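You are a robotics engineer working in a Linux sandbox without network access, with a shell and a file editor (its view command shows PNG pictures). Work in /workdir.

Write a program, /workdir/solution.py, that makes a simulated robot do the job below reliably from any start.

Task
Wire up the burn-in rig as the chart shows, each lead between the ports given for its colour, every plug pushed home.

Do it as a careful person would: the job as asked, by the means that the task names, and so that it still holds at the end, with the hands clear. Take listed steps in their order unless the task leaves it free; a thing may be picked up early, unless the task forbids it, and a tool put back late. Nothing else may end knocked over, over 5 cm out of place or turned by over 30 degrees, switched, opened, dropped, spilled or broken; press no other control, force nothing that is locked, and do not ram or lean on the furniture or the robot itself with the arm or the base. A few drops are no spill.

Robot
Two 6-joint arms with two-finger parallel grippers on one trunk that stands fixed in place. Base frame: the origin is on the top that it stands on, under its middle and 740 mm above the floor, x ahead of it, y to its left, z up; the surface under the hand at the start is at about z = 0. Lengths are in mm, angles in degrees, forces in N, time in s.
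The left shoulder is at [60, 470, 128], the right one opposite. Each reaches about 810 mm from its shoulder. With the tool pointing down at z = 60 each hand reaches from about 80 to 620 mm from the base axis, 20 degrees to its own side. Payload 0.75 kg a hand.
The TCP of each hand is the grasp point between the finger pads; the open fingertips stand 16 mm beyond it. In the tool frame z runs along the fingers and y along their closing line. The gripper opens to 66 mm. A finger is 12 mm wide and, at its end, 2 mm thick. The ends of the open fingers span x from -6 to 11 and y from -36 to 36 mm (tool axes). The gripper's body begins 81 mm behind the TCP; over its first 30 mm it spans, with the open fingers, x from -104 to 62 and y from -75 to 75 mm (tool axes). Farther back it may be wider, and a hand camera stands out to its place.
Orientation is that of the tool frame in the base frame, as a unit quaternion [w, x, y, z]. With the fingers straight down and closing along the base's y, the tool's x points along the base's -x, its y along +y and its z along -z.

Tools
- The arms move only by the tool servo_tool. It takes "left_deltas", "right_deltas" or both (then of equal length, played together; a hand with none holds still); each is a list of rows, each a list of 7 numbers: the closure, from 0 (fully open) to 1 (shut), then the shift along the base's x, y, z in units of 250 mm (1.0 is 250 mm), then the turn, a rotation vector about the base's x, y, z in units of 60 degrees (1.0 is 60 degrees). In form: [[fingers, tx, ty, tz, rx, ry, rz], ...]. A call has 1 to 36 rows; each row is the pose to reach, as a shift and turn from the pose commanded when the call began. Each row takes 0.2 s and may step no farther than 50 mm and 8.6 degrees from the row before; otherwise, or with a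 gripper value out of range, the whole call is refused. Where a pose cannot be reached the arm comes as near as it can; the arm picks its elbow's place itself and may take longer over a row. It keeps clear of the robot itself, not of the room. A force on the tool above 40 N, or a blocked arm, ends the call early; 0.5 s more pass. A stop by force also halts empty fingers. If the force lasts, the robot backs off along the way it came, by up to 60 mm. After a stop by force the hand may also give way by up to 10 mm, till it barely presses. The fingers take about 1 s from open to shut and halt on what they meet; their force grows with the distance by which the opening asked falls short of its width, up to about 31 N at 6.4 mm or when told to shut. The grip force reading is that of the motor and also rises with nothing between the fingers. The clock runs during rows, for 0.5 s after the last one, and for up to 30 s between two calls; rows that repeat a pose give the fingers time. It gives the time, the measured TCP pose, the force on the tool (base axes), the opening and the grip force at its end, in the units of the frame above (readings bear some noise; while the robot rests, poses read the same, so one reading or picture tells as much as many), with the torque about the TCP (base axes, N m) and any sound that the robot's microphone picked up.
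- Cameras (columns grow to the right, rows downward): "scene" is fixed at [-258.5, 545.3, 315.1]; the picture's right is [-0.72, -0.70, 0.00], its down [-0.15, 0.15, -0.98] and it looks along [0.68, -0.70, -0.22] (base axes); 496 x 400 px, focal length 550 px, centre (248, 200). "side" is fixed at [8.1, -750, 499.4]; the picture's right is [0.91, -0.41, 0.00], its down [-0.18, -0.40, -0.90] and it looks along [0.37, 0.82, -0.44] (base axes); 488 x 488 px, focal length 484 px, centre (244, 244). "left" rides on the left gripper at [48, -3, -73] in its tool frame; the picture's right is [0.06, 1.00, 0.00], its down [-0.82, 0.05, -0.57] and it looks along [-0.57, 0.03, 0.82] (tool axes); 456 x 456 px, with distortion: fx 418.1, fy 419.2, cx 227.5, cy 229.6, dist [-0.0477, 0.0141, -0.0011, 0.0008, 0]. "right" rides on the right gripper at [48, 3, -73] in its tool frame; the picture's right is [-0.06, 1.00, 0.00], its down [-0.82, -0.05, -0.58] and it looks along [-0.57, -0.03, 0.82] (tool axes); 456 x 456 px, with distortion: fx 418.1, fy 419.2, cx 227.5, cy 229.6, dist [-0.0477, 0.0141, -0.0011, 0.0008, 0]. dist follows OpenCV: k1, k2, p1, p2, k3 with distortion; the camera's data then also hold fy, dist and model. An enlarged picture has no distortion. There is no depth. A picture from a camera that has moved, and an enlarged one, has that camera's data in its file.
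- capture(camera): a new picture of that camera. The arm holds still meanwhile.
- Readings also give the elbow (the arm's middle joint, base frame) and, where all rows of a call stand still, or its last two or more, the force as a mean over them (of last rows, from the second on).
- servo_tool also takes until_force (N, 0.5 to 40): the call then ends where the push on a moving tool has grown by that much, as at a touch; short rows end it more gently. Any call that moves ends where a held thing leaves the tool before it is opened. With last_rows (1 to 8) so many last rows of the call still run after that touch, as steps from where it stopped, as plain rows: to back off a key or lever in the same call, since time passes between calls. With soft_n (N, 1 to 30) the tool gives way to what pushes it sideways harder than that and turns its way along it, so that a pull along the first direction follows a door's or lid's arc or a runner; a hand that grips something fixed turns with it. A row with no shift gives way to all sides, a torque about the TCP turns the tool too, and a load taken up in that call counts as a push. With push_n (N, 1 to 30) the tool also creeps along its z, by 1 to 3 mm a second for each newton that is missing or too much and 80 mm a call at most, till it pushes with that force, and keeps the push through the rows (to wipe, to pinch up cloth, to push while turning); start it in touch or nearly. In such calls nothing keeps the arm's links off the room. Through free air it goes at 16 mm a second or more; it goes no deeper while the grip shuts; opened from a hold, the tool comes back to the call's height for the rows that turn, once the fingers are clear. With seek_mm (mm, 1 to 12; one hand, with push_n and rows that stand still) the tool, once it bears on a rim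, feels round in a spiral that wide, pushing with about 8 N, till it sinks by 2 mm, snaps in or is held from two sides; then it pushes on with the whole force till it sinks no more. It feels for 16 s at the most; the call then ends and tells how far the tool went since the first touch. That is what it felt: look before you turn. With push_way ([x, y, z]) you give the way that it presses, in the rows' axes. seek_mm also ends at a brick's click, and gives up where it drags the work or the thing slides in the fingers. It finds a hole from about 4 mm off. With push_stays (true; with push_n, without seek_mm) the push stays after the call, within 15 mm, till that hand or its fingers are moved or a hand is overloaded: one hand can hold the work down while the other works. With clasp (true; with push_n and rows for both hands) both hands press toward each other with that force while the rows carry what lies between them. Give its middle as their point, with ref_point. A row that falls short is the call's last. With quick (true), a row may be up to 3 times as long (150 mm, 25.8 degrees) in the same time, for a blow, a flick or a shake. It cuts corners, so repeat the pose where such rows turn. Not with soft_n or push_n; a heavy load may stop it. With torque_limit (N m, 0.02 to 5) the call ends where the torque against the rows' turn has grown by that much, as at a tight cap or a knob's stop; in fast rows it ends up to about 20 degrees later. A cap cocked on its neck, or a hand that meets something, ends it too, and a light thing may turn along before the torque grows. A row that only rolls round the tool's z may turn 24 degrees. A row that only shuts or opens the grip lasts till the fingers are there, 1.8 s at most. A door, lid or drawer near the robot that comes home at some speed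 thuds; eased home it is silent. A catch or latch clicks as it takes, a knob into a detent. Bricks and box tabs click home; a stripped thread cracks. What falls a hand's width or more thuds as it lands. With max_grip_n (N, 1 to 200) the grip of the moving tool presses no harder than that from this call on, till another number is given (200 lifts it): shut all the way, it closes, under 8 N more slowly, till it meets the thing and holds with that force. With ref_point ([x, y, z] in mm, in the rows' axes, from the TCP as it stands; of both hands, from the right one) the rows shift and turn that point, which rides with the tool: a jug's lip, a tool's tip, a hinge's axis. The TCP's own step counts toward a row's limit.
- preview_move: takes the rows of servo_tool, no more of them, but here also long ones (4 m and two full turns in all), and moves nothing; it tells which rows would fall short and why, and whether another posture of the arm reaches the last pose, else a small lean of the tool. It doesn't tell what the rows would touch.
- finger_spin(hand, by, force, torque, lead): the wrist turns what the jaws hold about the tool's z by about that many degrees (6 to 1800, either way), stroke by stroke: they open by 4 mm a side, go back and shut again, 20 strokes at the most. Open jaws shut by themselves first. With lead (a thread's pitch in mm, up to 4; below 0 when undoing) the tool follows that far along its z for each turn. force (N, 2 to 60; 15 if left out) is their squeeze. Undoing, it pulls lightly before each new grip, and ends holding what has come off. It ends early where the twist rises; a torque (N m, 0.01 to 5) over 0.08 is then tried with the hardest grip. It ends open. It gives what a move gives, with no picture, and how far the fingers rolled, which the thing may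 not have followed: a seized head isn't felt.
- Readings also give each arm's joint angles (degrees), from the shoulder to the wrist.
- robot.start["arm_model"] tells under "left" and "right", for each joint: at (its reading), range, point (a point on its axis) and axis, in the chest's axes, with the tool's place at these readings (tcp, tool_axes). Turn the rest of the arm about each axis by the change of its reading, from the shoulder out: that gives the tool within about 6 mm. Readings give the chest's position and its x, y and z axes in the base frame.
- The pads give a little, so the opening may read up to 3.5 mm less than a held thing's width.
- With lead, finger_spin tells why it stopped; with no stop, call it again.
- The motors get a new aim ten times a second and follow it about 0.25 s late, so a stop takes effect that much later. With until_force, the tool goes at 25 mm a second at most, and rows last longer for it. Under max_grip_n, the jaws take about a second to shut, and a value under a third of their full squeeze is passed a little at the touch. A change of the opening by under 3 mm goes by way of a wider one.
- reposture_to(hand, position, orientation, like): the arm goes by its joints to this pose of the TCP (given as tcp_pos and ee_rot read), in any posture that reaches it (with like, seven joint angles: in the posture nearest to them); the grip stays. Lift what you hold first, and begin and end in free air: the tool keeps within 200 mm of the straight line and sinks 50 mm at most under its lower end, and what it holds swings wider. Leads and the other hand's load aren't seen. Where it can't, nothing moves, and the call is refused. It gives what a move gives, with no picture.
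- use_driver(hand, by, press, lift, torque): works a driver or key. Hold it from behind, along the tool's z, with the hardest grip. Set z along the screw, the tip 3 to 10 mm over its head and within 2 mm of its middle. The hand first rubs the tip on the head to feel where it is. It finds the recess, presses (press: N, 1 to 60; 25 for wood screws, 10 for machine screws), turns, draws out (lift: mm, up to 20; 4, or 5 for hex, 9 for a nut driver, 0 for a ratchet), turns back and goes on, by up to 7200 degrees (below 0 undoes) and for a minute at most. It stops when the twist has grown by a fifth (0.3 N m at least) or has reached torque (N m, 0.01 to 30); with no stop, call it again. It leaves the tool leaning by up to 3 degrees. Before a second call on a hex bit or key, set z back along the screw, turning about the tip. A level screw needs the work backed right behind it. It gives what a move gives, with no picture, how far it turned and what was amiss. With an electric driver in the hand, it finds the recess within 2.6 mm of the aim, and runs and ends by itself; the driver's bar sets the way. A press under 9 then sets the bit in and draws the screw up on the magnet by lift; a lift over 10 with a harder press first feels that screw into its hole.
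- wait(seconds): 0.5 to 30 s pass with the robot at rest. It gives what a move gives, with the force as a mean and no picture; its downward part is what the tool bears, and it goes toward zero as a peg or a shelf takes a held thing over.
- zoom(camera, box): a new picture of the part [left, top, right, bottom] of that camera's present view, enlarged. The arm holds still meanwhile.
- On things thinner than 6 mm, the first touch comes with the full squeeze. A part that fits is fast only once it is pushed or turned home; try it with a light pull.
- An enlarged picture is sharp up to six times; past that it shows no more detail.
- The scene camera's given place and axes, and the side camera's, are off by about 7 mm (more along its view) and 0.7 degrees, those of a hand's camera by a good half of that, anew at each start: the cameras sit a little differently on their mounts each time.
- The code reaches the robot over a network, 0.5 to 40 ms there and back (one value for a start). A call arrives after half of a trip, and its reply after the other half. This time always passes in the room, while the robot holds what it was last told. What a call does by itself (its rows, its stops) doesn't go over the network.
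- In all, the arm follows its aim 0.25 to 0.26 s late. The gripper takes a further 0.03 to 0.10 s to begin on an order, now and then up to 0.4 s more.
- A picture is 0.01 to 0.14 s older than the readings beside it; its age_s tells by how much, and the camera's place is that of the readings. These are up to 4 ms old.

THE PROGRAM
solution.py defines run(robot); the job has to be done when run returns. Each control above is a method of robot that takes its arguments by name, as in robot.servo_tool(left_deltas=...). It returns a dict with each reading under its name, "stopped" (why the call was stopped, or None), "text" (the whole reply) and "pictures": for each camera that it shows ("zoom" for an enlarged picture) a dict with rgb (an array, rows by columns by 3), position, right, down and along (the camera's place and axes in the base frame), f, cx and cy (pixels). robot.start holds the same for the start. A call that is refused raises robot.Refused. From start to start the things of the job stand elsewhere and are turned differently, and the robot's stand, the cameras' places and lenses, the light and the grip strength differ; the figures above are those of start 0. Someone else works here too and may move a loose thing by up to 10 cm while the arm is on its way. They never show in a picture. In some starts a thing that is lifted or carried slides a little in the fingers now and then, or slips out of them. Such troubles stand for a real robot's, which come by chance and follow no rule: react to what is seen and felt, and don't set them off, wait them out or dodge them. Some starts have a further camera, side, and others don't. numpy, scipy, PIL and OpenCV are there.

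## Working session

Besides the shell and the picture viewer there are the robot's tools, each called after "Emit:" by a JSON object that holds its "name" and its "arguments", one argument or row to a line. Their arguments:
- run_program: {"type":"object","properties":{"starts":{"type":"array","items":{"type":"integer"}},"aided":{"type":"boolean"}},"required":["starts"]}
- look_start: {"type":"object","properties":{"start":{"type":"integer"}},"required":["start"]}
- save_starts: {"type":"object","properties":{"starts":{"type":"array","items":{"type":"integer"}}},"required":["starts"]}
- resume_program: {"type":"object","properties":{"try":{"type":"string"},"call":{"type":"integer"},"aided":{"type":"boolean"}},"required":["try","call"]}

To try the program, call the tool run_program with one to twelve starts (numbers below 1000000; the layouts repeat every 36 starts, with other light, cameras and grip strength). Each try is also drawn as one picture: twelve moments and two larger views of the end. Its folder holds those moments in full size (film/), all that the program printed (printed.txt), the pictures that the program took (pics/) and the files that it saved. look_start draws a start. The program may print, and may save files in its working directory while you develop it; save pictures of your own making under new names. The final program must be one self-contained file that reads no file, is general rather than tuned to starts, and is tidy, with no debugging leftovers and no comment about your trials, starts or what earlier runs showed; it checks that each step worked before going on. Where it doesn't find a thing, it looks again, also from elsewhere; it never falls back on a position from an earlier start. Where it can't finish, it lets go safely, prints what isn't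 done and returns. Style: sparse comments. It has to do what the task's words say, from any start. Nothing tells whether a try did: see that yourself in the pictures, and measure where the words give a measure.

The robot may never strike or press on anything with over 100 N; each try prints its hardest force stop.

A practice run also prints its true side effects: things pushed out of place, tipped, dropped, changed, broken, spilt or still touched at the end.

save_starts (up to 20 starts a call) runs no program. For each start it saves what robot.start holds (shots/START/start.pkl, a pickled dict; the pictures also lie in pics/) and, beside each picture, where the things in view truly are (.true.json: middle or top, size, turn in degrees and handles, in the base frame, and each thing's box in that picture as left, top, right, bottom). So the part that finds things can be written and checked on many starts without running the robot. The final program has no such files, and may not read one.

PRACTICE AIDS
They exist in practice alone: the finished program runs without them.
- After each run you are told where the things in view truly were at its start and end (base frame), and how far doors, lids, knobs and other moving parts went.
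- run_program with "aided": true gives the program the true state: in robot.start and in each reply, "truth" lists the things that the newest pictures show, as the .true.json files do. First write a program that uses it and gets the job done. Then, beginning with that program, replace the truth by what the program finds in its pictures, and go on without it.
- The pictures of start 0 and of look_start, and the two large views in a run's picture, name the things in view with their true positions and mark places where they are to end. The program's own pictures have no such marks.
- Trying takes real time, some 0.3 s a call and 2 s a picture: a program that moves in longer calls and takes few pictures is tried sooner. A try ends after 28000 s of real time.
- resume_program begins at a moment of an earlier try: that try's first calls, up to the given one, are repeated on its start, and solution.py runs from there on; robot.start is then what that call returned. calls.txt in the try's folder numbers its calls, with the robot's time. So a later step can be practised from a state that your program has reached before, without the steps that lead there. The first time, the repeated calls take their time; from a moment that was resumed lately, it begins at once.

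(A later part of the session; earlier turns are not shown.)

```bash
cd /workdir; cat src/f_bench.py; cat dev/x_log.py dev/mk.sh dev/lg.sh
```

```text
def blend(views, images, P):
    """What the images show at some points, going mostly by the nearest and steepest view; 0 where none does."""
    total, weight = 0, 1e-9
    for view, image in zip(views, images):
        share = view.merit(P)[..., None] ** 8
        total, weight = total + share * sample(image, view.px(P)), weight + share
    return total / weight


def trace(views, plugs):
    """Points along the cable from one plug to the other, by way of its farthest bend."""
    grid = lattice(np.arange(-420, -4, 2), np.arange(-450, 470, 2), [0])[:, :, 0]
    node, grid = np.arange(grid[..., 0].size).reshape(grid.shape[:2]), grid.reshape(-1, 3)
    away = np.array([norm((grid - p.tail)[:, :2]) for p in plugs])
    grid[:, 2] = np.max([np.interp(d, [0, 40, 110], [p.tail[2], 0.75 * p.tail[2], 2.5]) for d, p in zip(away, plugs)], 0)
    own, bare = blend(views, [np.dstack([v.paints[plugs[0].colour], v.bare]) for v in views], grid).T
    cost = 0.1 + 2 * (1 - own) ** 2 + 25 * bare ** 4
    i = np.concatenate([n.ravel() for n in (node[:-1], node[:, :-1], node[:-1, :-1], node[:-1, 1:])])
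    j = np.concatenate([n.ravel() for n in (node[1:], node[:, 1:], node[1:, 1:], node[1:, :-1])])

    def ways_to(end):
        graph = coo_matrix(((cost[i] + cost[j]) / 2 * norm(grid[i] - grid[j]), (i, j)), [len(cost)] * 2)
        return dijkstra(graph, directed=False, indices=end, return_predecessors=True)

    ends, legs = away.argmin(1), []
    bend = (away.min(0) - 0.7 * sum(ways_to(end)[0] for end in ends)).argmax()
    for end in ends:
        onward, leg = ways_to(end)[1], [bend]
        while leg[-1] != end:
            leg.append(onward[leg[-1]])
        cost += ndimage.binary_dilation(np.isin(node, leg), np.ones((3, 3))).ravel()
        legs.append(grid[leg])
    return np.vstack([legs[0][:0:-1], legs[1]])


def evened(points):
    """A cable's course on the bench, in equal steps."""
    points = ndimage.gaussian_filter1d(points[:, :2], 1.5, axis=0, mode='nearest')
    length = np.r_[0, np.cumsum(norm(np.diff(points, axis=0)))]
    return np.transpose([np.interp(np.linspace(0, length[-1], 37), length, x) for x in points.T])


def wedge(a, b):
    return a[..., 0] * b[..., 1] - a[..., 1] * b[..., 0]


def crossings(a, b):
    """Where two courses cross, and in which sense."""
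    da, db, offset = np.diff(a, axis=0)[:, None], np.diff(b, axis=0), b[:-1] - a[:-1, None]
    sense = wedge(da, db) + 1e-9
    s, t = wedge(offset, db) / sense, wedge(offset, da) / sense
    hit = (s >= 0) & (s < 1) & (t >= 0) & (t < 1)
    return (a[:-1, None] + s[..., None] * da)[hit], np.sign(sense[hit])


def distance(points, course):
    """How near each point comes to a course."""
    start, step = course[:-1], np.diff(course, axis=0)
    offset = points[..., None, :] - start
    share = ((offset * step).sum(-1) / np.maximum((step * step).sum(-1), 1e-6)).clip(0, 1)
    return norm(offset - share[..., None] * step).min(-1)


def crowds(other, plug):
    """How much another plug is in the way of the fingers; one in a port is up where they are thick."""
    widths = (plug.width + other.width) / 2
    if norm(other.middle - plug.middle) > 60:
        return 0
    if other.port:
        return 2.5 * ramp(abs(other.middle[1] - plug.middle[1]) - widths, 26, 12) * ramp(plug.middle[0], -62, -38)
    return 1.5 * ramp(distance(plug.spine[1:], np.array([other.spine[0], other.tail[:2]])).min() - widths, 11, 2)


class Lead:
    """A lead as it lies or would lie: its two plugs and the course of its cable from the first to the second."""

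    def __init__(self, plugs, course, strain=0.0):
        self.colour, self.plugs, self.course, self.strain = plugs[0].colour, plugs, course, strain
        self.loose, self.bend = [p for p in plugs if not p.port], course[len(course) // 2]

    def after(self, plug, goal):
        """The lead once a plug has been moved. The springy cable settles into an arch, with loose plugs in line."""
        plugs = [goal if p is plug else p for p in self.plugs]
        tails, k = np.array([p.tail[:2] for p in plugs]), plugs.index(goal)
        mate, chord = plugs[1 - k], tails[1] - tails[0]
        span = np.clip(norm(chord), 20, LEAD - 25)
        if not mate.port:
            tails[1 - k] = tails[k] + span * unit(tails[1 - k] - tails[k])
        side = np.sign(wedge(self.course[-1] - self.course[0], self.bend - self.course[0]))
        bulge = unit(chord)[::-1] * [-side, side]
        twist, height = ramp(bulge[0], -0.2, 0.4), np.sqrt((LEAD - 14) ** 2 - span ** 2) / 2
        rise = height * (1 - abs(np.linspace(-1, 1, 150)[:, None]) ** (1 + 260 / span))
        arch = evened(np.linspace(*tails, 150) + (bulge if twist < 1 else -bulge) * rise)
        sheared = self.course + np.linspace(*(tails - self.course[[0, -1]]), len(arch))
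        course = sheared + (arch - sheared) * max(ramp(norm(goal.tail - plug.tail), 20, 120), bool(goal.port))
        plugs = [p if p.port else p.lying(tail, tail - near) for p, tail, near in zip(plugs, tails, course[[7, -8]])]
        strain = 2.5 * twist + 1.5 * ramp(norm(chord), LEAD - 80, LEAD + 10) + (0 if mate.port else crowds(goal, mate))
        return Lead(plugs, course, strain)

    @cached_property
    def ways(self):
        """Each way to plug it in, the best first: what speaks against it, the moves, and the lead as it ends up."""
        found = []
        for plug, port in product(self.loose, CHART[self.colour]):
            if plug.kind == PORTS[port][0] and port not in [p.port for p in self.plugs]:
                lead = self.after(plug, seated_in(port))
                found += [(lead.strain + cost, [(plug, port), *moves], end) for cost, moves, end in lead.ways]
        return sorted(found, key=lambda way: way[0]) or [(0, [], self)]

    @property
    def errands(self):
        """Each loose plug with the port that it had best go to."""
        (first, port), *rest = self.ways[0][1]
        return [(plug, port if plug is first else rest[0][1]) for plug in self.loose]

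    def hinders(self, plug):
        return 1.5 * ramp(distance(plug.spine, self.course), 20, 6).mean() + sum(crowds(p, plug) for p in self.plugs)


def drag(lead, outcome, other, net, count):
    """How badly another loose lead is disturbed when one that passes under it is moved."""
    shift = outcome.course - lead.course
    towards = ramp(unit(shift.mean(0)) @ unit((other.course - lead.course).mean(0)), -0.5, 0.3)
    return ((0.25 + 0.75 * towards) * min(count, 2) + 1.2 * abs(net)) * ramp(norm(shift).mean(), 5, 100)


@lru_cache(512)
def clash(first, second, net, count):
    """What speaks against finishing one lead before another, under which it passes count times, net times on balance."""
    done = first.ways[0][2]
    senses = crossings(done.course, second.course)[1]
    far = ramp(norm(done.bend - second.ways[0][2].bend), 180, 330)
    covered = sum(map(done.hinders, second.loose))
    linked = 1 if senses.sum() != net else min(0.3 * (len(senses) > 0) + 0.3 * covered, 1)
    return sum(map(second.hinders, first.loose)) + drag(first, done, second, net, count) + covered + (0.3 + 3.5 * far) * linked


@lru_cache
def orders(n):
    """All orders of n things, and for each which thing comes before which."""
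    orders = np.array(list(permutations(range(n))))
    ranks = orders.argsort(1)
    return orders, ranks[:, :, None] < ranks[:, None, :]


class Layout:
    """All the leads by colour. under[a, b] tells how often lead a passes under lead b: on balance, and in all."""

    def __init__(self, leads, under):
        self.leads, self.under = leads, under

    def others(self, lead):
        return [other for other in self.leads.values() if other.colour != lead.colour]

    def after(self, lead):
        """The layout once a lead has been brought to lie like this, its plug carried over all the others."""
        under = self.under.copy()
        for other in self.others(lead):
            (net, count), senses = under[lead.colour, other.colour], crossings(lead.course, other.course)[1]
            under[lead.colour, other.colour] = net, min(count, max(len(senses), abs(net)))
            under[other.colour, lead.colour] = net - senses.sum(), max(len(senses) - count, abs(net - senses.sum()))
        return Layout({**self.leads, lead.colour: lead}, under)

    @cached_property
    def outlook(self):
        """For each unfinished lead, how much the leads get in each other's way in the best order that begins with it."""
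        todo = [lead for lead in self.leads.values() if lead.loose]
        table = {a: [clash(a, b, *self.under[a.colour, b.colour]) if a is not b else 0 for b in todo]
                 for a in self.leads.values()}
        sequences, before = orders(len(todo))
        costs = (before * [table[a] for a in todo]).sum((1, 2)) + sum(sum(table[a]) for a in table if not a.loose)
        return {lead: costs[sequences[:, 0] == k].min() for k, lead in enumerate(todo)}

    def places(self, plug, shifts):
        """Ways to lay a plug elsewhere, the best first: what speaks against it, how much it eases the job, the plug."""
        lead, found = self.leads[plug.colour], []
        others = self.others(lead)
        for tail in plug.tail[:2] + shifts.reshape(-1, 2):
            new = lead.after(plug, plug.lying(tail, X))
            laid = new.plugs[lead.plugs.index(plug)]
            if -250 < laid.middle[0] < -45 and -300 < laid.middle[1] < 350 and new.strain < 3:
                mess = (min(self.after(new).outlook.values()) + new.strain + 0.5 * sum(o.hinders(laid) for o in others)
                        + sum(drag(lead, new, o, *self.under[lead.colour, o.colour]) for o in others if o.loose)
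                        + sum((p.yaw / 100) ** 2 for p in new.loose) + norm(tail - plug.tail[:2]) / 600)
                ease = min(self.outlook.values()) - mess - max(new.ways[0][0] - lead.ways[0][0], 0)
                found.append((mess + new.ways[0][0], ease, laid))
        return sorted(found, key=lambda place: place[0])


class Bench:
    """What is known of the leads: the loose plugs, those in their ports, and how the cables run."""

    def __init__(self):
        self.loose, self.seated, self.courses = [], {}, {}
        self.under = dict.fromkeys(permutations(COLOURS, 2), (0, 0))

    def open_ports(self, colour):
        return [port for port in CHART[colour] if port not in self.seated]

    def plugs(self, colour=None):
        return [p for p in [*self.seated.values(), *self.loose] if colour in (None, p.colour)]

    def missing(self):
        return [colour for colour in COLOURS if len(self.plugs(colour)) < 2]

    def note(self, views, middle, reach):
        """Bring the list of loose plugs up to date around a place."""
        old, self.loose = self.loose, []
        for colour in filter(self.open_ports, COLOURS):
            kinds = [PORTS[port][0] for port in self.open_ports(colour)]
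            known = [p for p in old if p.colour == colour]
            shown = [p for p in known if norm(p.middle[:2] - middle[:2]) < reach
                     and sum(v.shows(v.px(p.skin)).mean() for v in views) > 0.9]
            found = [p for p in find_plugs(views, colour, kinds, middle, reach, shown)
                     if p.score > (0.45 if any(norm(p.middle - q.middle) < 5 for q in shown) else 0.55)]
            rated = [(p.score, p) for p in found]
            rated += [(0.7 * p.score, p) for p in known if p not in shown and all(norm(p.middle - q.middle) > 9 for q in found)]
            rated.sort(key=lambda entry: -entry[0])
            for kind in sorted(set(kinds)):
                self.loose += [p for _, p in rated if p.kind == kind][:kinds.count(kind)]

    def follow_cables(self, views):
        """Trace every lead whose ends are known, and see which is on top where they cross."""
        traces = {colour: trace(views, self.plugs(colour)) for colour in COLOURS if colour not in self.missing()}
        self.courses = {colour: evened(points) for colour, points in traces.items()}

        def hidden(a, b, places):
            own, foreign = blend(views, [np.dstack([v.paints[a], v.paints[b]]) for v in views], traces[a]).T
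            return 1 / (1 + (norm(traces[a][:, :2] - places[:, None]) / 8) ** 3) @ np.maximum(foreign - own + 0.3 * foreign, 0)

        self.under = dict.fromkeys(self.under, (0, 0))
        for a, b in permutations(traces, 2):
            places, senses = crossings(self.courses[a], self.courses[b])
            if len(places):
                below = hidden(a, b, places) > hidden(b, a, places)
                self.under[a, b] = senses[below].sum(), below.sum()

    def layout(self):
        """The leads as they lie now. One whose cable has not been traced is taken to run straight back from a plug."""
        leads = {}
        for colour in filter(self.plugs, COLOURS):
            plugs = self.plugs(colour)
            course = self.courses.get(colour, plugs[0].tail[:2] - np.linspace(0, 100, 37)[:, None] * plugs[0].T[:2, 0])
            if len(plugs) == 1:
                plugs.append(plugs[0].lying(max(course[[0, -1]], key=lambda end: norm(end - plugs[0].tail[:2])), X))
                plugs[1].port = 'unknown'
            if norm([p.tail[:2] for p in plugs] - course[[0, -1]]).sum() > norm([p.tail[:2] for p in plugs] - course[[-1, 0]]).sum():
                plugs.reverse()
            leads[colour] = Lead(plugs, course)
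        return Layout(leads, self.under)

    def tautens(self, place, shift):
        """Whether fingers that make this shift low over the bench could drag a finished lead out of its ports."""
        way = np.array([place, place + shift + 12 * unit(shift)])[:, :2]
        return any(not self.open_ports(colour) and distance(course, way).min() < 15
                   and norm(course[[0, -1]] - way[1]).sum() > max(LEAD - 25, norm(course[[0, -1]] - way[0]).sum())
                   for colour, course in self.courses.items())

    def move(self, plug, goal):
        layout = self.layout()
        lead = layout.leads[plug.colour].after(plug, goal)
        self.courses[plug.colour], self.under = lead.course, layout.after(lead).under
        self.loose = [p for p in self.loose if p.colour != plug.colour] + lead.loose
        if goal.port:
            self.seated[goal.port] = goal


import pickle, time, traceback
np.set_printoptions(linewidth=200, suppress=True, precision=1)
_N = [0]; _T0 = time.time(); _CLK = [0]; _JOB = []
def keep(tag, view=None, **kw):
    if view is not None:
        kw.update({k: view.__dict__[k] for k in ('size', 'f', 'c', 'dist', 'T', 'hand', 'q', 'reported')}, rgb=view.rgb.astype(np.uint8))
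    with open('log.pkl', 'ab') as f: pickle.dump(dict(tag=tag, **kw), f)
def say(*a):
    with open('say.txt', 'a') as f: _print(f'[{_CLK[0]:.0f}s v{_N[0] - 1}]', *a, file=f)
_print = print
def print(*a):
    _print(*a); say('!!', *a)
    if isinstance(a[-1], Exception) and not isinstance(a[-1], Trouble): say(traceback.format_exc())
def show(p): return f"{p.colour} {p.kind} {p.middle.round(1).tolist()} y{p.yaw:.0f} r{np.degrees(np.arctan2(p.T[2,1],p.T[2,2])):.0f} p{np.degrees(np.arcsin(p.T[2,0])):.0f} m{p.match:.2f} f{p.fill:.2f}"
def brief(p): return f"{p.colour[:3]}{p.kind[-1]}({p.middle[0]:.0f},{p.middle[1]:.0f},{p.yaw:.0f}{',EDGE' * bool(p.on_edge)}{f',m{p.score:.2f}' * bool(p.score < .65)})"
def gshow(g): return g and f"tilt {g.tilt} yaw {g.yaw:.0f} low {g.low:.1f} gap {g.gap:.1f} run {g.run} back {g.back} cost {g.cost:.1f} harm {g.harm:.1f}{' BOOT' * (not g.firm)}"
def dump(ps): return [(p.colour, p.kind, p.T) for p in ps]
def hook(cls, name, before=None, after=None):
    f = getattr(cls, name)
    def g(self, *a, **k):
        if before: before(self, *a, **k)
        try: r = f(self, *a, **k)
        except Unseen:
            if name in ('inspect', 'confirm'): say('!! unseen in', name)
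            raise
        if after: after(self, r, *a, **k)
        return r
    setattr(cls, name, g)
def _look(self, v, *a, **k):
    v.n = _N[0]; keep('view', v, n=_N[0], gap=self.gap, side=self.side, seated=dump(_JOB[0].bench.seated.values())); _N[0] += 1
hook(Job, '__init__', after=lambda s, r, *a: _JOB.append(s))
hook(Arm, 'look', after=_look)
def _sent(self, r, *a, **k):
    _CLK[0] = self.reply['clock']; self.force = np.array(self.reply[self.side + '_ft_force'])
    extra = [t for t in self.reply['text'].split('\n') if t and not t.startswith(('left', 'right', 'chest', 'clock', 'truth'))]
    if extra or self.reply['stopped']: say('  text', self.reply['stopped'], extra)
    if norm(self.force) > 30: say('  force', self.force)
    if time.time() - _T0 > 5400: raise SystemExit('too long')
hook(Arm, 'send', after=_sent)
hook(Arm, 'find_fingers', after=lambda s, r, *a: r or say('!! fingers', r))
hook(Arm, 'grip', after=lambda s, r, gap, **k: gap > 16 or say('  grip', round(gap, 1), s.gap, s.reply[s.side + '_grip_force'], 'low', carry(s.hand, [TIP_BACK, 0, TIP_Z])[2].round(1)))
_H = [None, None]
hook(Arm, 'press', after=lambda s, r, T, F: say('  press', norm(F), _H[0] and between(socket(_H[1]), s.hand @ _H[0].T), s.force))
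def _arms(s): keep('arms', arms=[{k: v for k, v in a.__dict__.items() if k not in ('robot', 'reply')} for a in s.arms])
hook(Job, 'begin', after=lambda s, r: (say('begin', s.arms[0].x[:3]), _arms(s)))
def _surv(s, r, *a):
    say('survey', *map(brief, s.bench.loose), *(['!! missing', s.bench.missing()] if s.bench.missing() else []))
    say('  under', *[f'{a[:3]}<{b[:3]}:{n:.0f}/{c}' for (a, b), (n, c) in s.bench.under.items() if c and (s.bench.open_ports(a) or s.bench.open_ports(b))])
    keep('survey', n=_N[0] - 1, views=[v.n for v in r], loose=dump(s.bench.loose), seated=dict(zip(s.bench.seated, dump(s.bench.seated.values()))), courses=s.bench.courses, under=s.bench.under, tries=s.tries)
hook(Job, 'survey', after=_surv)
hook(Clutter, '__init__', after=lambda s, r, views, *a: setattr(s, 'views', views))
def _inspected(s, r, arm, plug):
    plug, c = r
    say('  seen', arm.side, show(plug))
    keep('clutter', n=_N[0] - 1, views=[v.n for v in c.views], points=c.points, colours=c.colours, plugs=dump(c.plugs), target=c.plugs.index(plug))
hook(Job, 'inspect', after=_inspected)
hook(Job, 'confirm')
hook(Job, 'plan', after=lambda s, r: say('PLAN', brief(r[0]), r[1], {id(None): '', id(s.PARKS): 'park', id(s.RELAYS): 'relay'}[id(r[2])], f'outlook {min(s.bench.layout().outlook.values()):.1f} real {time.time() - _T0:.0f}'))
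hook(Job, 'straddle', before=lambda s, arm, plug, g: say('  pick', gshow(g)))
hook(Job, 'descend', after=lambda s, r, arm, T, *a: say('  down' if r else '  !! blocked', T[:3, 3], between(T, arm.hand), arm.force))
def _inh0(s, arm, held): _H[0] = held; held.was = held.T
def _inh(s, r, arm, held):
    d = between(np.eye(4), inverse(held.was) @ held.T)
    say('  in hand', d, '!! unsure' * (r is None), '!! slid' * bool(norm(d[:3]) > 3))
    keep('inhand', n=_N[0] - 1, colour=held.colour, kind=held.kind, before=held.was, after=held.T)
hook(Job, 'in_hand', before=_inh0, after=_inh)
def _pin(s, arm, held, port): _H[:] = held, port
hook(Job, 'push', after=lambda s, r, *a: r or say('  !! push failed'))
hook(Job, 'plug_in', before=_pin, after=lambda s, r, arm, held, port: say('  SEATED' if r else '  !! NOT SEATED', port, len(s.bench.seated) + r))
hook(Bench, 'move', after=lambda s, r, plug, goal: goal.port or say('  LAY', brief(goal)))
hook(Job, 'nudge', before=lambda s, arm, plug, *a: say('  NUDGE'))
hook(Job, 'check', before=lambda s, p: say('check', len(p)), after=lambda s, r, *a: say('checked', r))
def _cp(s, arm, port, views): _H[0] = None; keep('check', n=_N[0] - 1, port=port, views=[v.n for v in views])
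hook(Job, 'check_port', before=_cp, after=lambda s, r, arm, port, v: r or say('  !! port', port, 'kept' if port in s.bench.seated else 'EMPTY'))
hook(Job, 'press_in', before=lambda s, arm, port, p, v: say('  PRESS', port, p.T[0, 3].round(1), show(p)))
_run = run
def run(robot):
    try: _run(robot)
    except SystemExit: say('!! too long')
    except BaseException:
        say('!!', traceback.format_exc()); raise
    say('END real', round(time.time() - _T0))
#!/bin/bash
# usage: mk.sh experiment.py
cd /workdir; cat src/[a-y]_*.py > dev/core.py; cat dev/core.py "$@" > solution.py; python3 -m py_compile solution.py
#!/bin/bash
# lg.sh RUN from to
awk -v a=${2:-0} -v b=${3:-99999} '{t=substr($1,2)+0} t>=a && t<=b' /workdir/runs/$1/say.txt | sed "s/, 'stops so far[^']*'//; s/(the readings are.*//; s/; the commanded pose.*//" | grep -v "press\|in hand \[[^!]*$\|text None \['stops\|text None \['heard: snap'\]\|  down \|  port [^!]*$" | cut -c1-200 | uniq -f2
```

```bash
cd /workdir; cat src/g_job.py
```

```text
def squared(plug, gap):
    """A plug in the hand's frame once the pads have closed on it, or None if they have closed on something else."""
    fits = [k for k, size in ((1, plug.width), (2, plug.height)) if -2 < gap - size < (-0.2 if 'usb' in plug.kind else 0.3)]
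    if not fits:
        return None
    k = max(fits, key=lambda k: abs(plug.T[1, k]))
    ahead = unit(plug.T[:3, 0] * [1, 0, 1])
    side = Y * np.sign(-ahead[0])
    R = np.transpose([ahead, side, np.cross(ahead, side)]) @ turn(X * 90 * (k == 2 and 'usb' in plug.kind))
    return plug.at(pose(plug.middle * [1, 0, 1] - R @ plug.centre, R))


def takes(arm, grasp):
    return headroom(grasp.T, grasp.gap, 3) > -1 and arm.reaches(grasp.T, above(grasp.T))


def serves(arm, held, port):
    """Whether the arm can plug in what it holds like this."""
    T = socket(port) @ inverse(held.T)
    return (held.T[1, 1] > 0.7 and headroom(T, 25, 3) > 0
            and arm.reaches(moved(T, 6 * X), moved(T, [-45, 0, CARRY_Z - PORT_Z])))


def as_held(plug, grasp):
    return squared(plug.at(inverse(grasp.T) @ plug.T), plug.breadth - 1)


class Job:
    BLOCKED = 2.2
    # shifts of a plug: to nudge it clear, to park it out of another lead's way, to bring it within reach of an arm
    NUDGES = np.array([s for s in product((-25, 0, 25, 50), (-40, -22, 0, 22, 40), [0]) if any(s)], float)
    PARKS = lattice((-35, 0, 30, 60), np.arange(-120, 121, 15))
    RELAYS = lattice(np.arange(-130, 181, 22), np.arange(-300, 301, 15))
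    # what each hand's camera looks at to cover the bench: x, y, distance, lean, yaw
    STATIONS = {'left': [(-90, 120, 300, 35, -25), (-210, 100, 360, 15, -35), (-190, 290, 360, 12, -10),
                         (-80, 290, 300, 30, 15)],
                'right': [(-90, -20, 300, 35, 25), (-220, -60, 360, 12, 20), (-220, -250, 360, 15, -40),
                          (-90, -290, 300, 28, -15), (-90, -150, 300, 30, 0)]}

    def __init__(self, robot):
        self.robot, self.bench = robot, Bench()
        self.arms = [Arm(robot, 'left'), Arm(robot, 'right')]
        self.out = list(self.arms)
        self.tries, self.doubts = dict.fromkeys(PORTS, 0), dict.fromkeys(PORTS, 0)
        self.surveyed, self.doubted, self.searches, self.pressed = False, None, 0, []
        self.chance = np.random.default_rng(0)

    def use(self, arm):
        """Take the other arm out of the way."""
        others, self.out = [a for a in self.out if a is not arm], list(self.arms)
        for other in others:
            other.travel(other.base @ pose([260, 390 * other.sign, 220], attitude(0)))
        self.out = [arm]

    def nearest(self, place):
        return sorted(self.arms, key=lambda arm: -arm.sign * carry(inverse(arm.base), place)[1])

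    def view_from(self, arm, T, seated=False):
        arm.travel(T)
        return arm.look().without([] if seated else self.bench.seated.values())

    def sweep(self, arm, stations, seated=False):
        """A picture for each station, from as near its direction as the arm can come."""
        self.use(arm)
        arm.opening, views = GAP, []
        changes = sorted(product(range(0, 31, 6), range(-75, 76, 15)), key=lambda c: 2.5 * c[0] + abs(c[1]))
        for x, y, distance, lean, yaw in stations:
            poses = (arm.vantage(np.array([x, y, 5]), distance, lean + a, yaw + b) for a, b in changes)
            T = next((T for T in poses if T is not None), None)
            if T is not None:
                views.append(self.view_from(arm, T, seated))
        return views

    def begin(self):
        """Calibrate both arms against the rig, and their cameras against their fingers."""
        first = {arm: [arm.look(self.robot.start['pictures'][arm.side])] for arm in self.arms}
        for arm, views in first.items():
            for x, y, tilt in ((300, 150, 10), (260, 120, 20), (300, 220, 5), (340, 130, -5), (240, 180, 15)):
                if not arm.fixes:
                    arm.move(pose([x, y * arm.sign, 200], attitude(tilt)), hold=1)
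                    views.append(arm.look())
            if not arm.fixes:
                raise Trouble('the rig was not found')
        for arm, views in first.items():
            y = carry(arm.base, [400, 0, 0])[1] + arm.sign * np.array([130, 0, 150, 240, 190])
            for extra in (0, 12, -12):
                views += self.sweep(arm, zip((-60, -90, -150, -80, -40), y, (200, 300, 340, 280, 170),
                                             (52, 38, 25, 30, 25), arm.sign * np.array([-10, -35, 0, 25, -50]) + extra))
                if arm.find_fingers(views):
                    break

    def survey(self):
        """Look the bench over. A missing plug is sought at each lump of its colour, and next time from elsewhere."""
        bench, views = self.bench, []
        shift = np.array([(0, 0, 0, 0, 0), (45, -40, -50, 20, 15), (-70, 70, 40, -8, -20)][self.searches % 3])
        for arm in sorted(self.arms, key=lambda a: a not in self.out):
            views += self.sweep(arm, self.STATIONS[arm.side] + shift * [1, arm.sign, 1, 1, arm.sign])
        bench.note(views, [-200, 10], 460)
        for colour in bench.missing():
            for place in blobs([view.without(bench.loose) for view in views], colour, [-200, 10], 460)[:2 + self.searches]:
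                if colour in bench.missing():
                    with suppress(Unseen):
                        self.close_ups(self.nearest(place)[0], place, (0, 60, -60)[self.searches % 3])
        bench.follow_cables(views)
        self.surveyed, self.searches = True, self.searches + 1 if bench.missing() else 0
        return views

    def close_ups(self, arm, place, facing):
        """Three pictures of a place from directions far enough apart to show how high things lie."""
        self.use(arm)
        options = [(attitude(lean, yaw)[:, 2], yaw, arm.vantage(place, 175, lean, yaw))
                   for lean in (8, 22, 35, 47, 58) for yaw in range(-120, 121, 20)]
        options = [o for o in options if o[2] is not None]
        if len(options) < 3:
            raise Unseen
        rays, yaws = np.array([o[0] for o in options]), np.array([o[1] for o in options])
        triples = np.array(list(combinations(range(len(options)), 3)))
        a, b, c = rays[triples.T]
        spread = norm(np.cross(b - a, c - a)) / norm(np.array([b - a, c - b, a - c])).max(0)
        merit = 4 * np.minimum(spread, 0.5) + rays[triples, 2].mean(1) * -1.5 - np.ptp(yaws[triples], axis=1) / 400
        merit += (rays[triples] @ attitude(25, facing)[:, 2]).max(1)
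        chosen = sorted(triples[merit.argmax()], key=lambda k: yaws[k])
        if abs(yaws[chosen[0]] - facing) < abs(yaws[chosen[2]] - facing):
            chosen.reverse()
        arm.opening = GAP
        views = [self.view_from(arm, options[k][2]) for k in chosen]
        self.bench.note(views, place, 100)
        return views

    def inspect(self, arm, plug):
        """The plug as it lies now, and what is around it."""
        for _ in range(2):
            views, before = self.close_ups(arm, plug.middle - 6 * plug.T[:3, 0], plug.yaw), plug
            alike = [p for p in self.bench.loose if (p.colour, p.kind) == (plug.colour, plug.kind)]
            plug = min(alike, key=lambda p: norm(p.middle - before.middle), default=None)
            if plug is None:
                break
            if norm(plug.middle - before.middle) < 25:
                return plug, Clutter(views, plug.middle - 6 * plug.T[:3, 0], self.bench.plugs())
            if len(self.bench.open_ports(plug.colour)) == 2:
                break
        raise Unseen

    def direct_arm(self, plug, port, arms=None):
        """An arm that can both take the plug and plug it in, if there is one."""
        for tilt, arm in product((25, 32, 15, 3), arms or self.nearest((plug.middle + socket(port)[:3, 3]) / 2)):
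            grasp = Grasp(plug.middle, plug.yaw, tilt)
            if takes(arm, grasp) and serves(arm, as_held(plug, grasp), port):
                return arm
        return None

    def handy(self, plug, port):
        """Whether one arm could take a plug from here to its port, even if it came to lie a little differently."""
        return all(self.direct_arm(plug.at(moved(plug.T, [6, y, 0, 0, 0, -y])), port) for y in (-10, 10))

    def plan(self):
        """The plug to move next, its port, and the shifts to choose from if it is only to be laid elsewhere."""
        layout = self.bench.layout()
        outlook = {lead: cost + 2 * len(lead.loose) + 0.5 * max(sum(map(self.tries.get, CHART[lead.colour])) - 8, 0)
                   for lead, cost in layout.outlook.items()}
        lead, best = min(outlook, key=outlook.get), (0.9, None)
        if len(lead.loose) == 2 and layout.outlook[lead] > 1.2:
            for plug, port in (move for other in outlook for move in other.errands):
                for _, ease, laid in layout.places(plug, self.PARKS)[:5]:
                    ease -= 0.8 * self.tries[port]
                    if ease > best[0]:
                        ease -= 0.7 * (self.handy(plug, port) and not self.handy(laid, port))
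                        best = max(best, (ease, (plug, port, self.PARKS)), key=lambda offer: offer[0])
        if best[1]:
            return best[1]
        _, moves, _ = min(lead.ways, key=lambda way: way[0] + 0.6 * sum(not self.direct_arm(*move) for move in way[1]))
        plug, port = moves[0]
        taut = any(norm(p.tail - seated_in(port).tail) > LEAD - 20 for p in lead.loose if p is not plug)
        return plug, port, self.RELAYS if taut and not self.tries[port] else None

    def step(self):
        """Bring one plug nearer to its port."""
        plug, port, shifts = self.plan()
        self.tries[port] += 1
        arm = self.direct_arm(plug, port) or self.nearest(plug.middle)[0]
        plug, clutter = self.inspect(arm, plug)
        if (self.direct_arm(plug, port) or arm) is not arm and not self.direct_arm(plug, port, [arm]):
            arm = self.direct_arm(plug, port)
            plug, clutter = self.inspect(arm, plug)
        grasps, doubt = self.grasps(arm, plug, port, clutter), self.doubts[port]
        grasp = next((g for g in grasps if g.firm), None)
        blocked = grasp is None or grasp.harm + doubt > self.BLOCKED
        if blocked:
            grasp = min(grasps, key=lambda g: g.cost + g.firm * max(doubt, 0) + min(doubt, 0) * self.chance.random())
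        self.confirm(arm, plug, grasp)
        self.surveyed, self.doubts[port] = False, min(doubt, 0) - 0.8 if blocked else max(doubt, 0) + 1.2
        self.straddle(arm, plug, grasp)
        if blocked:
            return self.nudge(arm, plug, grasp)
        held = self.pick(arm, plug, grasp)
        self.doubts[port] = 0
        if shifts is None and serves(arm, held, port) and self.plug_in(arm, held, port):
            self.bench.move(plug, seated_in(port))
            self.let_go(arm)
            self.surveyed = bool(self.bench.open_ports(plug.colour))
        else:
            self.lay_down(arm, plug, held, port, self.RELAYS if shifts is None else shifts)

    def grasps(self, arm, plug, port, clutter):
        """The grasps that this arm can make, the best first. Those from which it can plug in count as better."""
        tried, found = set(), []
        for grasp in clutter.grasps(plug):
            kind, entry = (grasp.yaw, grasp.tilt, grasp.firm), moved(grasp.T, grasp.run * turn(Z * plug.yaw)[:, 0])
            if kind not in tried and min(headroom(T, grasp.gap, 3) for T in (entry, grasp.T)) > -1:
                tried.add(kind)
                if takes(arm, grasp):
                    found.append(grasp)
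        if not found:
            raise Trouble(f'there is no way to get at the {plug.colour} plug')
        return sorted(found, key=lambda g: g.cost + 1.5 * (not serves(arm, as_held(plug, g), port)))

    def confirm(self, arm, plug, grasp):
        """Look from just above that the plug is still there, unless it has since been found in the same place."""
        arm.opening = grasp.gap + 14
        now = plug.fitted([self.view_from(arm, above(grasp.T), seated=True)], [3, 3, 0.3, 1, 1, 6])
        shifted = now.match < 0.3 or norm((now.middle - plug.middle) @ plug.T[:3, :3] / [5, 2.5, 5]) > 1
        if shifted and (self.doubted is None or norm(self.doubted.middle - plug.middle) > 2):
            self.doubted = plug
            raise Unseen

    def descend(self, arm, T):
        """Says whether the fingers got all the way down."""
        way = T[:3, 2]
        near = moved(T, -14 * way)
        arm.move(near, speed=45)
        for _ in range(3):
            if abs(between(arm.hand, near)[:3] @ T[:3, 1]) < 0.8:
                break
            arm.arrive(near, way)
        arm.move(T, speed=18, touch=4)
        if 1.2 < abs(between(arm.hand, T)[2]) < 3.8:
            arm.arrive(T, way, 3)
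        return between(T, arm.hand)[2] < 3.8

    def straddle(self, arm, plug, grasp):
        """Bring the open fingers down around a plug; wider, if one of them lands on it."""
        entry = moved(grasp.T, grasp.run * turn(Z * plug.yaw)[:, 0])
        if grasp.run:
            arm.move(above(entry), speed=80)
        for wider in (0, 3.2, 6.4):
            arm.opening = grasp.gap + wider
            if self.descend(arm, entry):
                break
        if grasp.run:
            arm.move(grasp.T, speed=20, touch=4)

    def pick(self, arm, plug, grasp):
        """Grip and lift the plug. Gives it with its pose in the hand's frame."""
        # a light touch shows whether a cable is caught too; if so, take hold above it
        arm.grip(plug.breadth - 1.5)
        if arm.gap > plug.breadth + 0.6:
            arm.grip(grasp.gap + 2)
            arm.arrive(moved(grasp.T, max(plug.middle[2] - grasp.low - 0.5, 1.5) * Z), Z, 2)
            arm.grip(plug.breadth - 1.5)
        if arm.gap > plug.breadth + 0.6:
            raise Trouble(f'something is caught with the {plug.colour} plug')
        arm.grip(HOLD)
        held = squared(plug.at(inverse(arm.hand) @ plug.T), arm.gap)
        if not held:
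            raise Trouble(f'the fingers closed to {arm.gap} mm on the {plug.colour} plug')
        ahead = turn(Z * plug.yaw)[:, 0]
        back = grasp.back and not self.bench.tautens(plug.middle, -grasp.back * ahead)
        clear = moved(arm.hand, -grasp.back * ahead + 1.5 * Z if back else -6 * ahead + 8 * Z)
        arm.move(clear, moved(clear, 28 * Z), speed=50)
        return held

    def in_hand(self, arm, held):
        """Look where the plug now sits in the fingers, and correct held by that. Gives the picture, or None if unsure."""
        if arm.gap < 6:
            raise Trouble(f'the {held.colour} plug slipped out of the fingers')
        view = arm.look()
        view.hide_only_pads(arm.gap)
        fits = []
        for pitch, slide in product((0, -14, 14), (0, -3, 3)):
            guess = held.at(view.hand @ held.shifted(np.array([slide, 0, slide, 0, pitch, 0])))
            fits.append(guess.fitted([view], [1.5, 0.5, 1.5, 1, 6, 1], (3, 1.5, 0.8)))
            if fits[0].match > 0.65:
                break
        plug = max(fits, key=lambda p: p.match + 0.25 * (p is fits[0]))
        if plug.match < 0.45:
            return None
        held.T = inverse(view.hand) @ plug.T
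        return view

    def push(self, arm, held, mouth):
        """Put the tip in the mouth of a port and press until the plug snaps home. Says whether it did."""
        def hand_at(x):
            return moved(mouth, x * X) @ inverse(held.T)

        def tip():
            return carry(arm.hand @ held.T, held.tip * X) - mouth[:3, 3]

        for _ in range(5):
            arm.arrive(hand_at(-held.tip - 2), X)
            if abs(tip()[1:]).max() < 0.6:
                break
        arm.heard.discard('snap')
        arm.move(hand_at(4 - held.tip), speed=10, touch=0)
        for force in (3, 6, 9, 12, 15):
            before = tip()[0]
            if 'snap' in arm.heard and before > held.tip - 0.5:
                break
            arm.press(hand_at(min(before - held.tip + 4, 2)), force * X)
            if tip()[0] - before < 0.5 and ('snap' in arm.heard or before < 1 and force > 3):
                break
        return 'snap' in arm.heard

    def plug_in(self, arm, held, port):
        """Says whether the plug is now home; if not, it is still in the hand."""
        def hand_at(x, z=0):
            return moved(socket(port), [x, 0, z]) @ inverse(held.T)

        mark = next(m for m in MARKS if m.name == port)
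        arm.travel(hand_at(-45, CARRY_Z - PORT_Z), speed=120, above=CARRY_Z - 5)
        arm.move(hand_at(-held.tip - 24), hand_at(-held.tip - 14), speed=60, hold=1)
        for offset in ((0, 0, 0), (0, 0, 0.9), (0, 0, -0.9), (0, 1, 0), (0, -1, 0)):
            view = self.in_hand(arm, held)
            if view is None or headroom(hand_at(0), arm.gap, 0) < 0 or arm.posture(hand_at(3), elbow=25) is None:
                break
            mouth = moved(socket(port), offset)
            uv, score = mark.find(view, 10)
            if score > 0.7:
                steps = view.px(mark.place + mark.axes) - view.px(mark.place)
                mouth = moved(mouth, np.linalg.solve(steps.T, uv - view.px(mark.place)) @ mark.axes)
            if self.push(arm, held, mouth):
                return True
            arm.move(hand_at(-held.tip - 14), speed=30, hold=1)
        arm.move(moved(arm.hand, [-15, 0, 25]), speed=60)
        return False

    def let_go(self, arm):
        """Ease off, open the fingers a little and draw them back."""
        if arm.opening <= max(HOLD, arm.gap - 0.5):
            arm.send([moved(arm.command, between(arm.command, arm.aim(arm.q, np.zeros(6))) * s) for s in (0.5, 1)])
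            arm.grip(arm.gap + 9)
        T = arm.hand
        if T[2, 3] < 70:
            arm.move(moved(T, -16 * T[:3, 2]), above(T), speed=70)

    def lay_down(self, arm, plug, held, port, shifts):
        """Lay the plug in a clear place, if possible one from where an arm can take it to its port."""
        def hand_for(laid):
            # a plug on edge is tipped over, one way or the other
            rolls = (0,) if abs(held.T[1, 1]) > 0.7 else (54, 126)[::(-1) ** self.tries[port]]
            poses = (laid.shifted(np.array([0, 0, 0, roll, 0, 0])) @ inverse(held.T) for roll in rolls)
            poses = (moved(T, Z * max(1.5, 1.5 - headroom(T, arm.gap + 9))) for T in poses)
            return next((T for T in poses if T[2, 3] < 35 and arm.reaches(T, moved(T, CARRY_Z * Z))), None)

        best, goal = np.inf, None
        for cost, _, laid in self.bench.layout().places(plug, shifts):
            if cost < best and hand_for(laid) is not None:
                cost += 0 if self.handy(laid, port) else 0.7 if shifts is self.PARKS else 4
                if cost < best:
                    best, goal = cost, laid
        if goal is None:
            raise Trouble(f'there is no place to lay the {plug.colour} plug')
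        T = hand_for(goal)
        arm.travel(moved(T, (CARRY_Z - 5) * Z), speed=120, above=CARRY_Z - 5)
        arm.move(moved(T, 13 * Z), speed=90)
        arm.move(T, speed=30)
        self.bench.move(plug, goal)
        self.let_go(arm)

    def nudge(self, arm, plug, grasp):
        """Slide the plug a little way aside, so that it comes free of what lies on or against it."""
        layout = self.bench.layout()
        lead = layout.leads[plug.colour]

        def cost(shift):
            laid, passing = (plug.at(moved(plug.T, shift * share)) for share in (1, 0.4))
            return (sum(other.hinders(laid) for other in layout.others(lead)) + lead.after(plug, laid).strain
                    + sum(crowds(p, passing) * (3 if p.port else 0.7) for p in self.bench.plugs() if p is not plug)
                    + 9 * ramp(abs(laid.middle[:2] - [-155, 20]), np.array([85, 300]), np.array([185, 450])).sum()
                    + norm(shift) / 100 + self.chance.random() / 3)

        arm.grip(plug.breadth - 2 if grasp.firm else HOLD)
        start = moved(grasp.T, (-6 if grasp.gap == HOLD else 1.5) * Z)
        for shift in sorted(self.NUDGES, key=cost):
            T = moved(start, shift)
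            if headroom(T, arm.gap + 9) > 0 and arm.reaches(T, above(T)) and not self.bench.tautens(plug.middle, shift):
                arm.move(start, T, speed=35, touch=0)
                arm.move(moved(grasp.T, shift + 2 * Z), speed=20, touch=0)
                self.bench.move(plug, plug.at(moved(plug.T, shift)))
                break
        self.let_go(arm)

    def check(self, ports):
        """Look at these ports again. Says whether all their plugs were home."""
        verdicts = []
        for box in list(SHADES)[::1 if self.arms[0] in self.out else -1]:
            row = [port for port in PORTS if port.startswith(box) and port in ports]
            for pair in (row[k:k + 2] for k in range(0, len(row), 2)):
                y = np.mean([PORTS[port][1] for port in pair])
                arm = self.nearest([0, y, 0])[0]
                views = self.sweep(arm, [(-25, y, 190, 15, -30 * arm.sign), (-15, y, 190, 42, 10 * arm.sign)], seated=True)
                verdicts += [self.check_port(arm, port, views) for port in pair]
        return all(verdicts)

    def check_port(self, arm, port, views):
        """Says whether the plug was home. One that stands out a little or is hard to see is felt for and pressed in."""
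        bench, home = self.bench, seated_in(port)
        guesses = (home.at(home.T @ pose(x * X, turn(Z * yaw))) for x in (0, -6) for yaw in (0, -12, 12, -22, 22))
        plug = max((guess.fitted(views, [2, 0.5, 0.2, 3, 4, 5]) for guess in guesses), key=lambda p: p.score)
        hole = max((mark.find(view, 4)[1] for mark in MARKS if mark.name == port for view in views), default=0)
        seen, presses = plug.score > 0.5, self.pressed.count(port)
        there = seen or port in bench.seated and hole < 0.8
        if there and port in bench.seated and (plug.T[0, 3] > -1 - 1.5 * presses if seen else presses):
            return True
        if there and self.press_in(arm, port, plug if seen else home, views):
            bench.loose = [p for p in bench.loose if p.colour != home.colour or norm(p.middle - home.middle) > 15]
            bench.seated[port] = seated_in(port)
        elif bench.seated.pop(port, None):
            self.surveyed = False
        return False

    def press_in(self, arm, port, plug, views):
        """Says whether there was a plug to press."""
        clutter = Clutter(views, plug.middle, [plug, *(p for p in self.bench.plugs() if norm(p.middle - plug.middle) > 15)])
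        grasp = min(self.grasps(arm, plug, port, clutter), key=lambda g: g.cost + 50 * (not g.firm))
        arm.opening = grasp.gap
        arm.travel(above(grasp.T))
        self.pressed.append(port)
        self.straddle(arm, plug, grasp)
        arm.grip(HOLD)
        there = arm.gap > plug.height - 2
        goal = moved(arm.hand, max(-plug.T[0, 3], 0) * X)
        for force in (5, 9, 12) if there else ():
            arm.press(goal, force * X)
        self.let_go(arm)
        return there

    def recover(self):
        """Put down whatever a hand still holds."""
        self.surveyed = False
        for arm in self.arms:
            if arm.opening == HOLD and headroom(arm.hand, arm.gap) > 8:
                T = moved(arm.hand, min(-70 - arm.hand[0, 3], 0) * X)
                with suppress(Trouble, self.robot.Refused):
                    arm.move(T, moved(T, (6 - headroom(T, arm.gap + 9)) * Z), speed=50)
            with suppress(Trouble, self.robot.Refused):
                self.let_go(arm)

    def run(self):
        """Says whether every plug was seen to be home in the end."""
        self.begin()
        for _ in range(120):
            try:
                if any('pop' in arm.heard for arm in self.arms):
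                    for arm in self.arms:
                        arm.heard.clear()
                    self.pressed.clear()
                    self.check(list(self.bench.seated))
                elif len(self.bench.seated) == len(PORTS):
                    if self.check(PORTS) and not any('pop' in arm.heard for arm in self.arms):
                        return True
                elif not self.surveyed:
                    self.survey()
                elif self.bench.loose:
                    self.step()
                elif self.searches < 9:
                    self.check(PORTS.keys() - self.bench.seated)
                    self.surveyed = False
                else:
                    break
            except Unseen:
                self.surveyed = False
            except (Trouble, self.robot.Refused) as trouble:
                print('Trying again:', trouble)
                self.recover()
        return False


def run(robot):
    job, done = Job(robot), False
    try:
        done = job.run()
        job.use(None)
    except (Trouble, robot.Refused) as trouble:
        print('Stopped:', trouble)
        job.recover()
    if not done:
        todo = [f'{colour} lead to {port}' for colour in COLOURS for port in job.bench.open_ports(colour)]
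        print('Not done:', ', '.join(todo) or 'the last check of the plugs')
```

```bash
cd /workdir; dev/mk.sh dev/x_log.py; df -h /workdir | tail -1
```

```text
/dev/vda        252G  8.8G   73G  11% /
```

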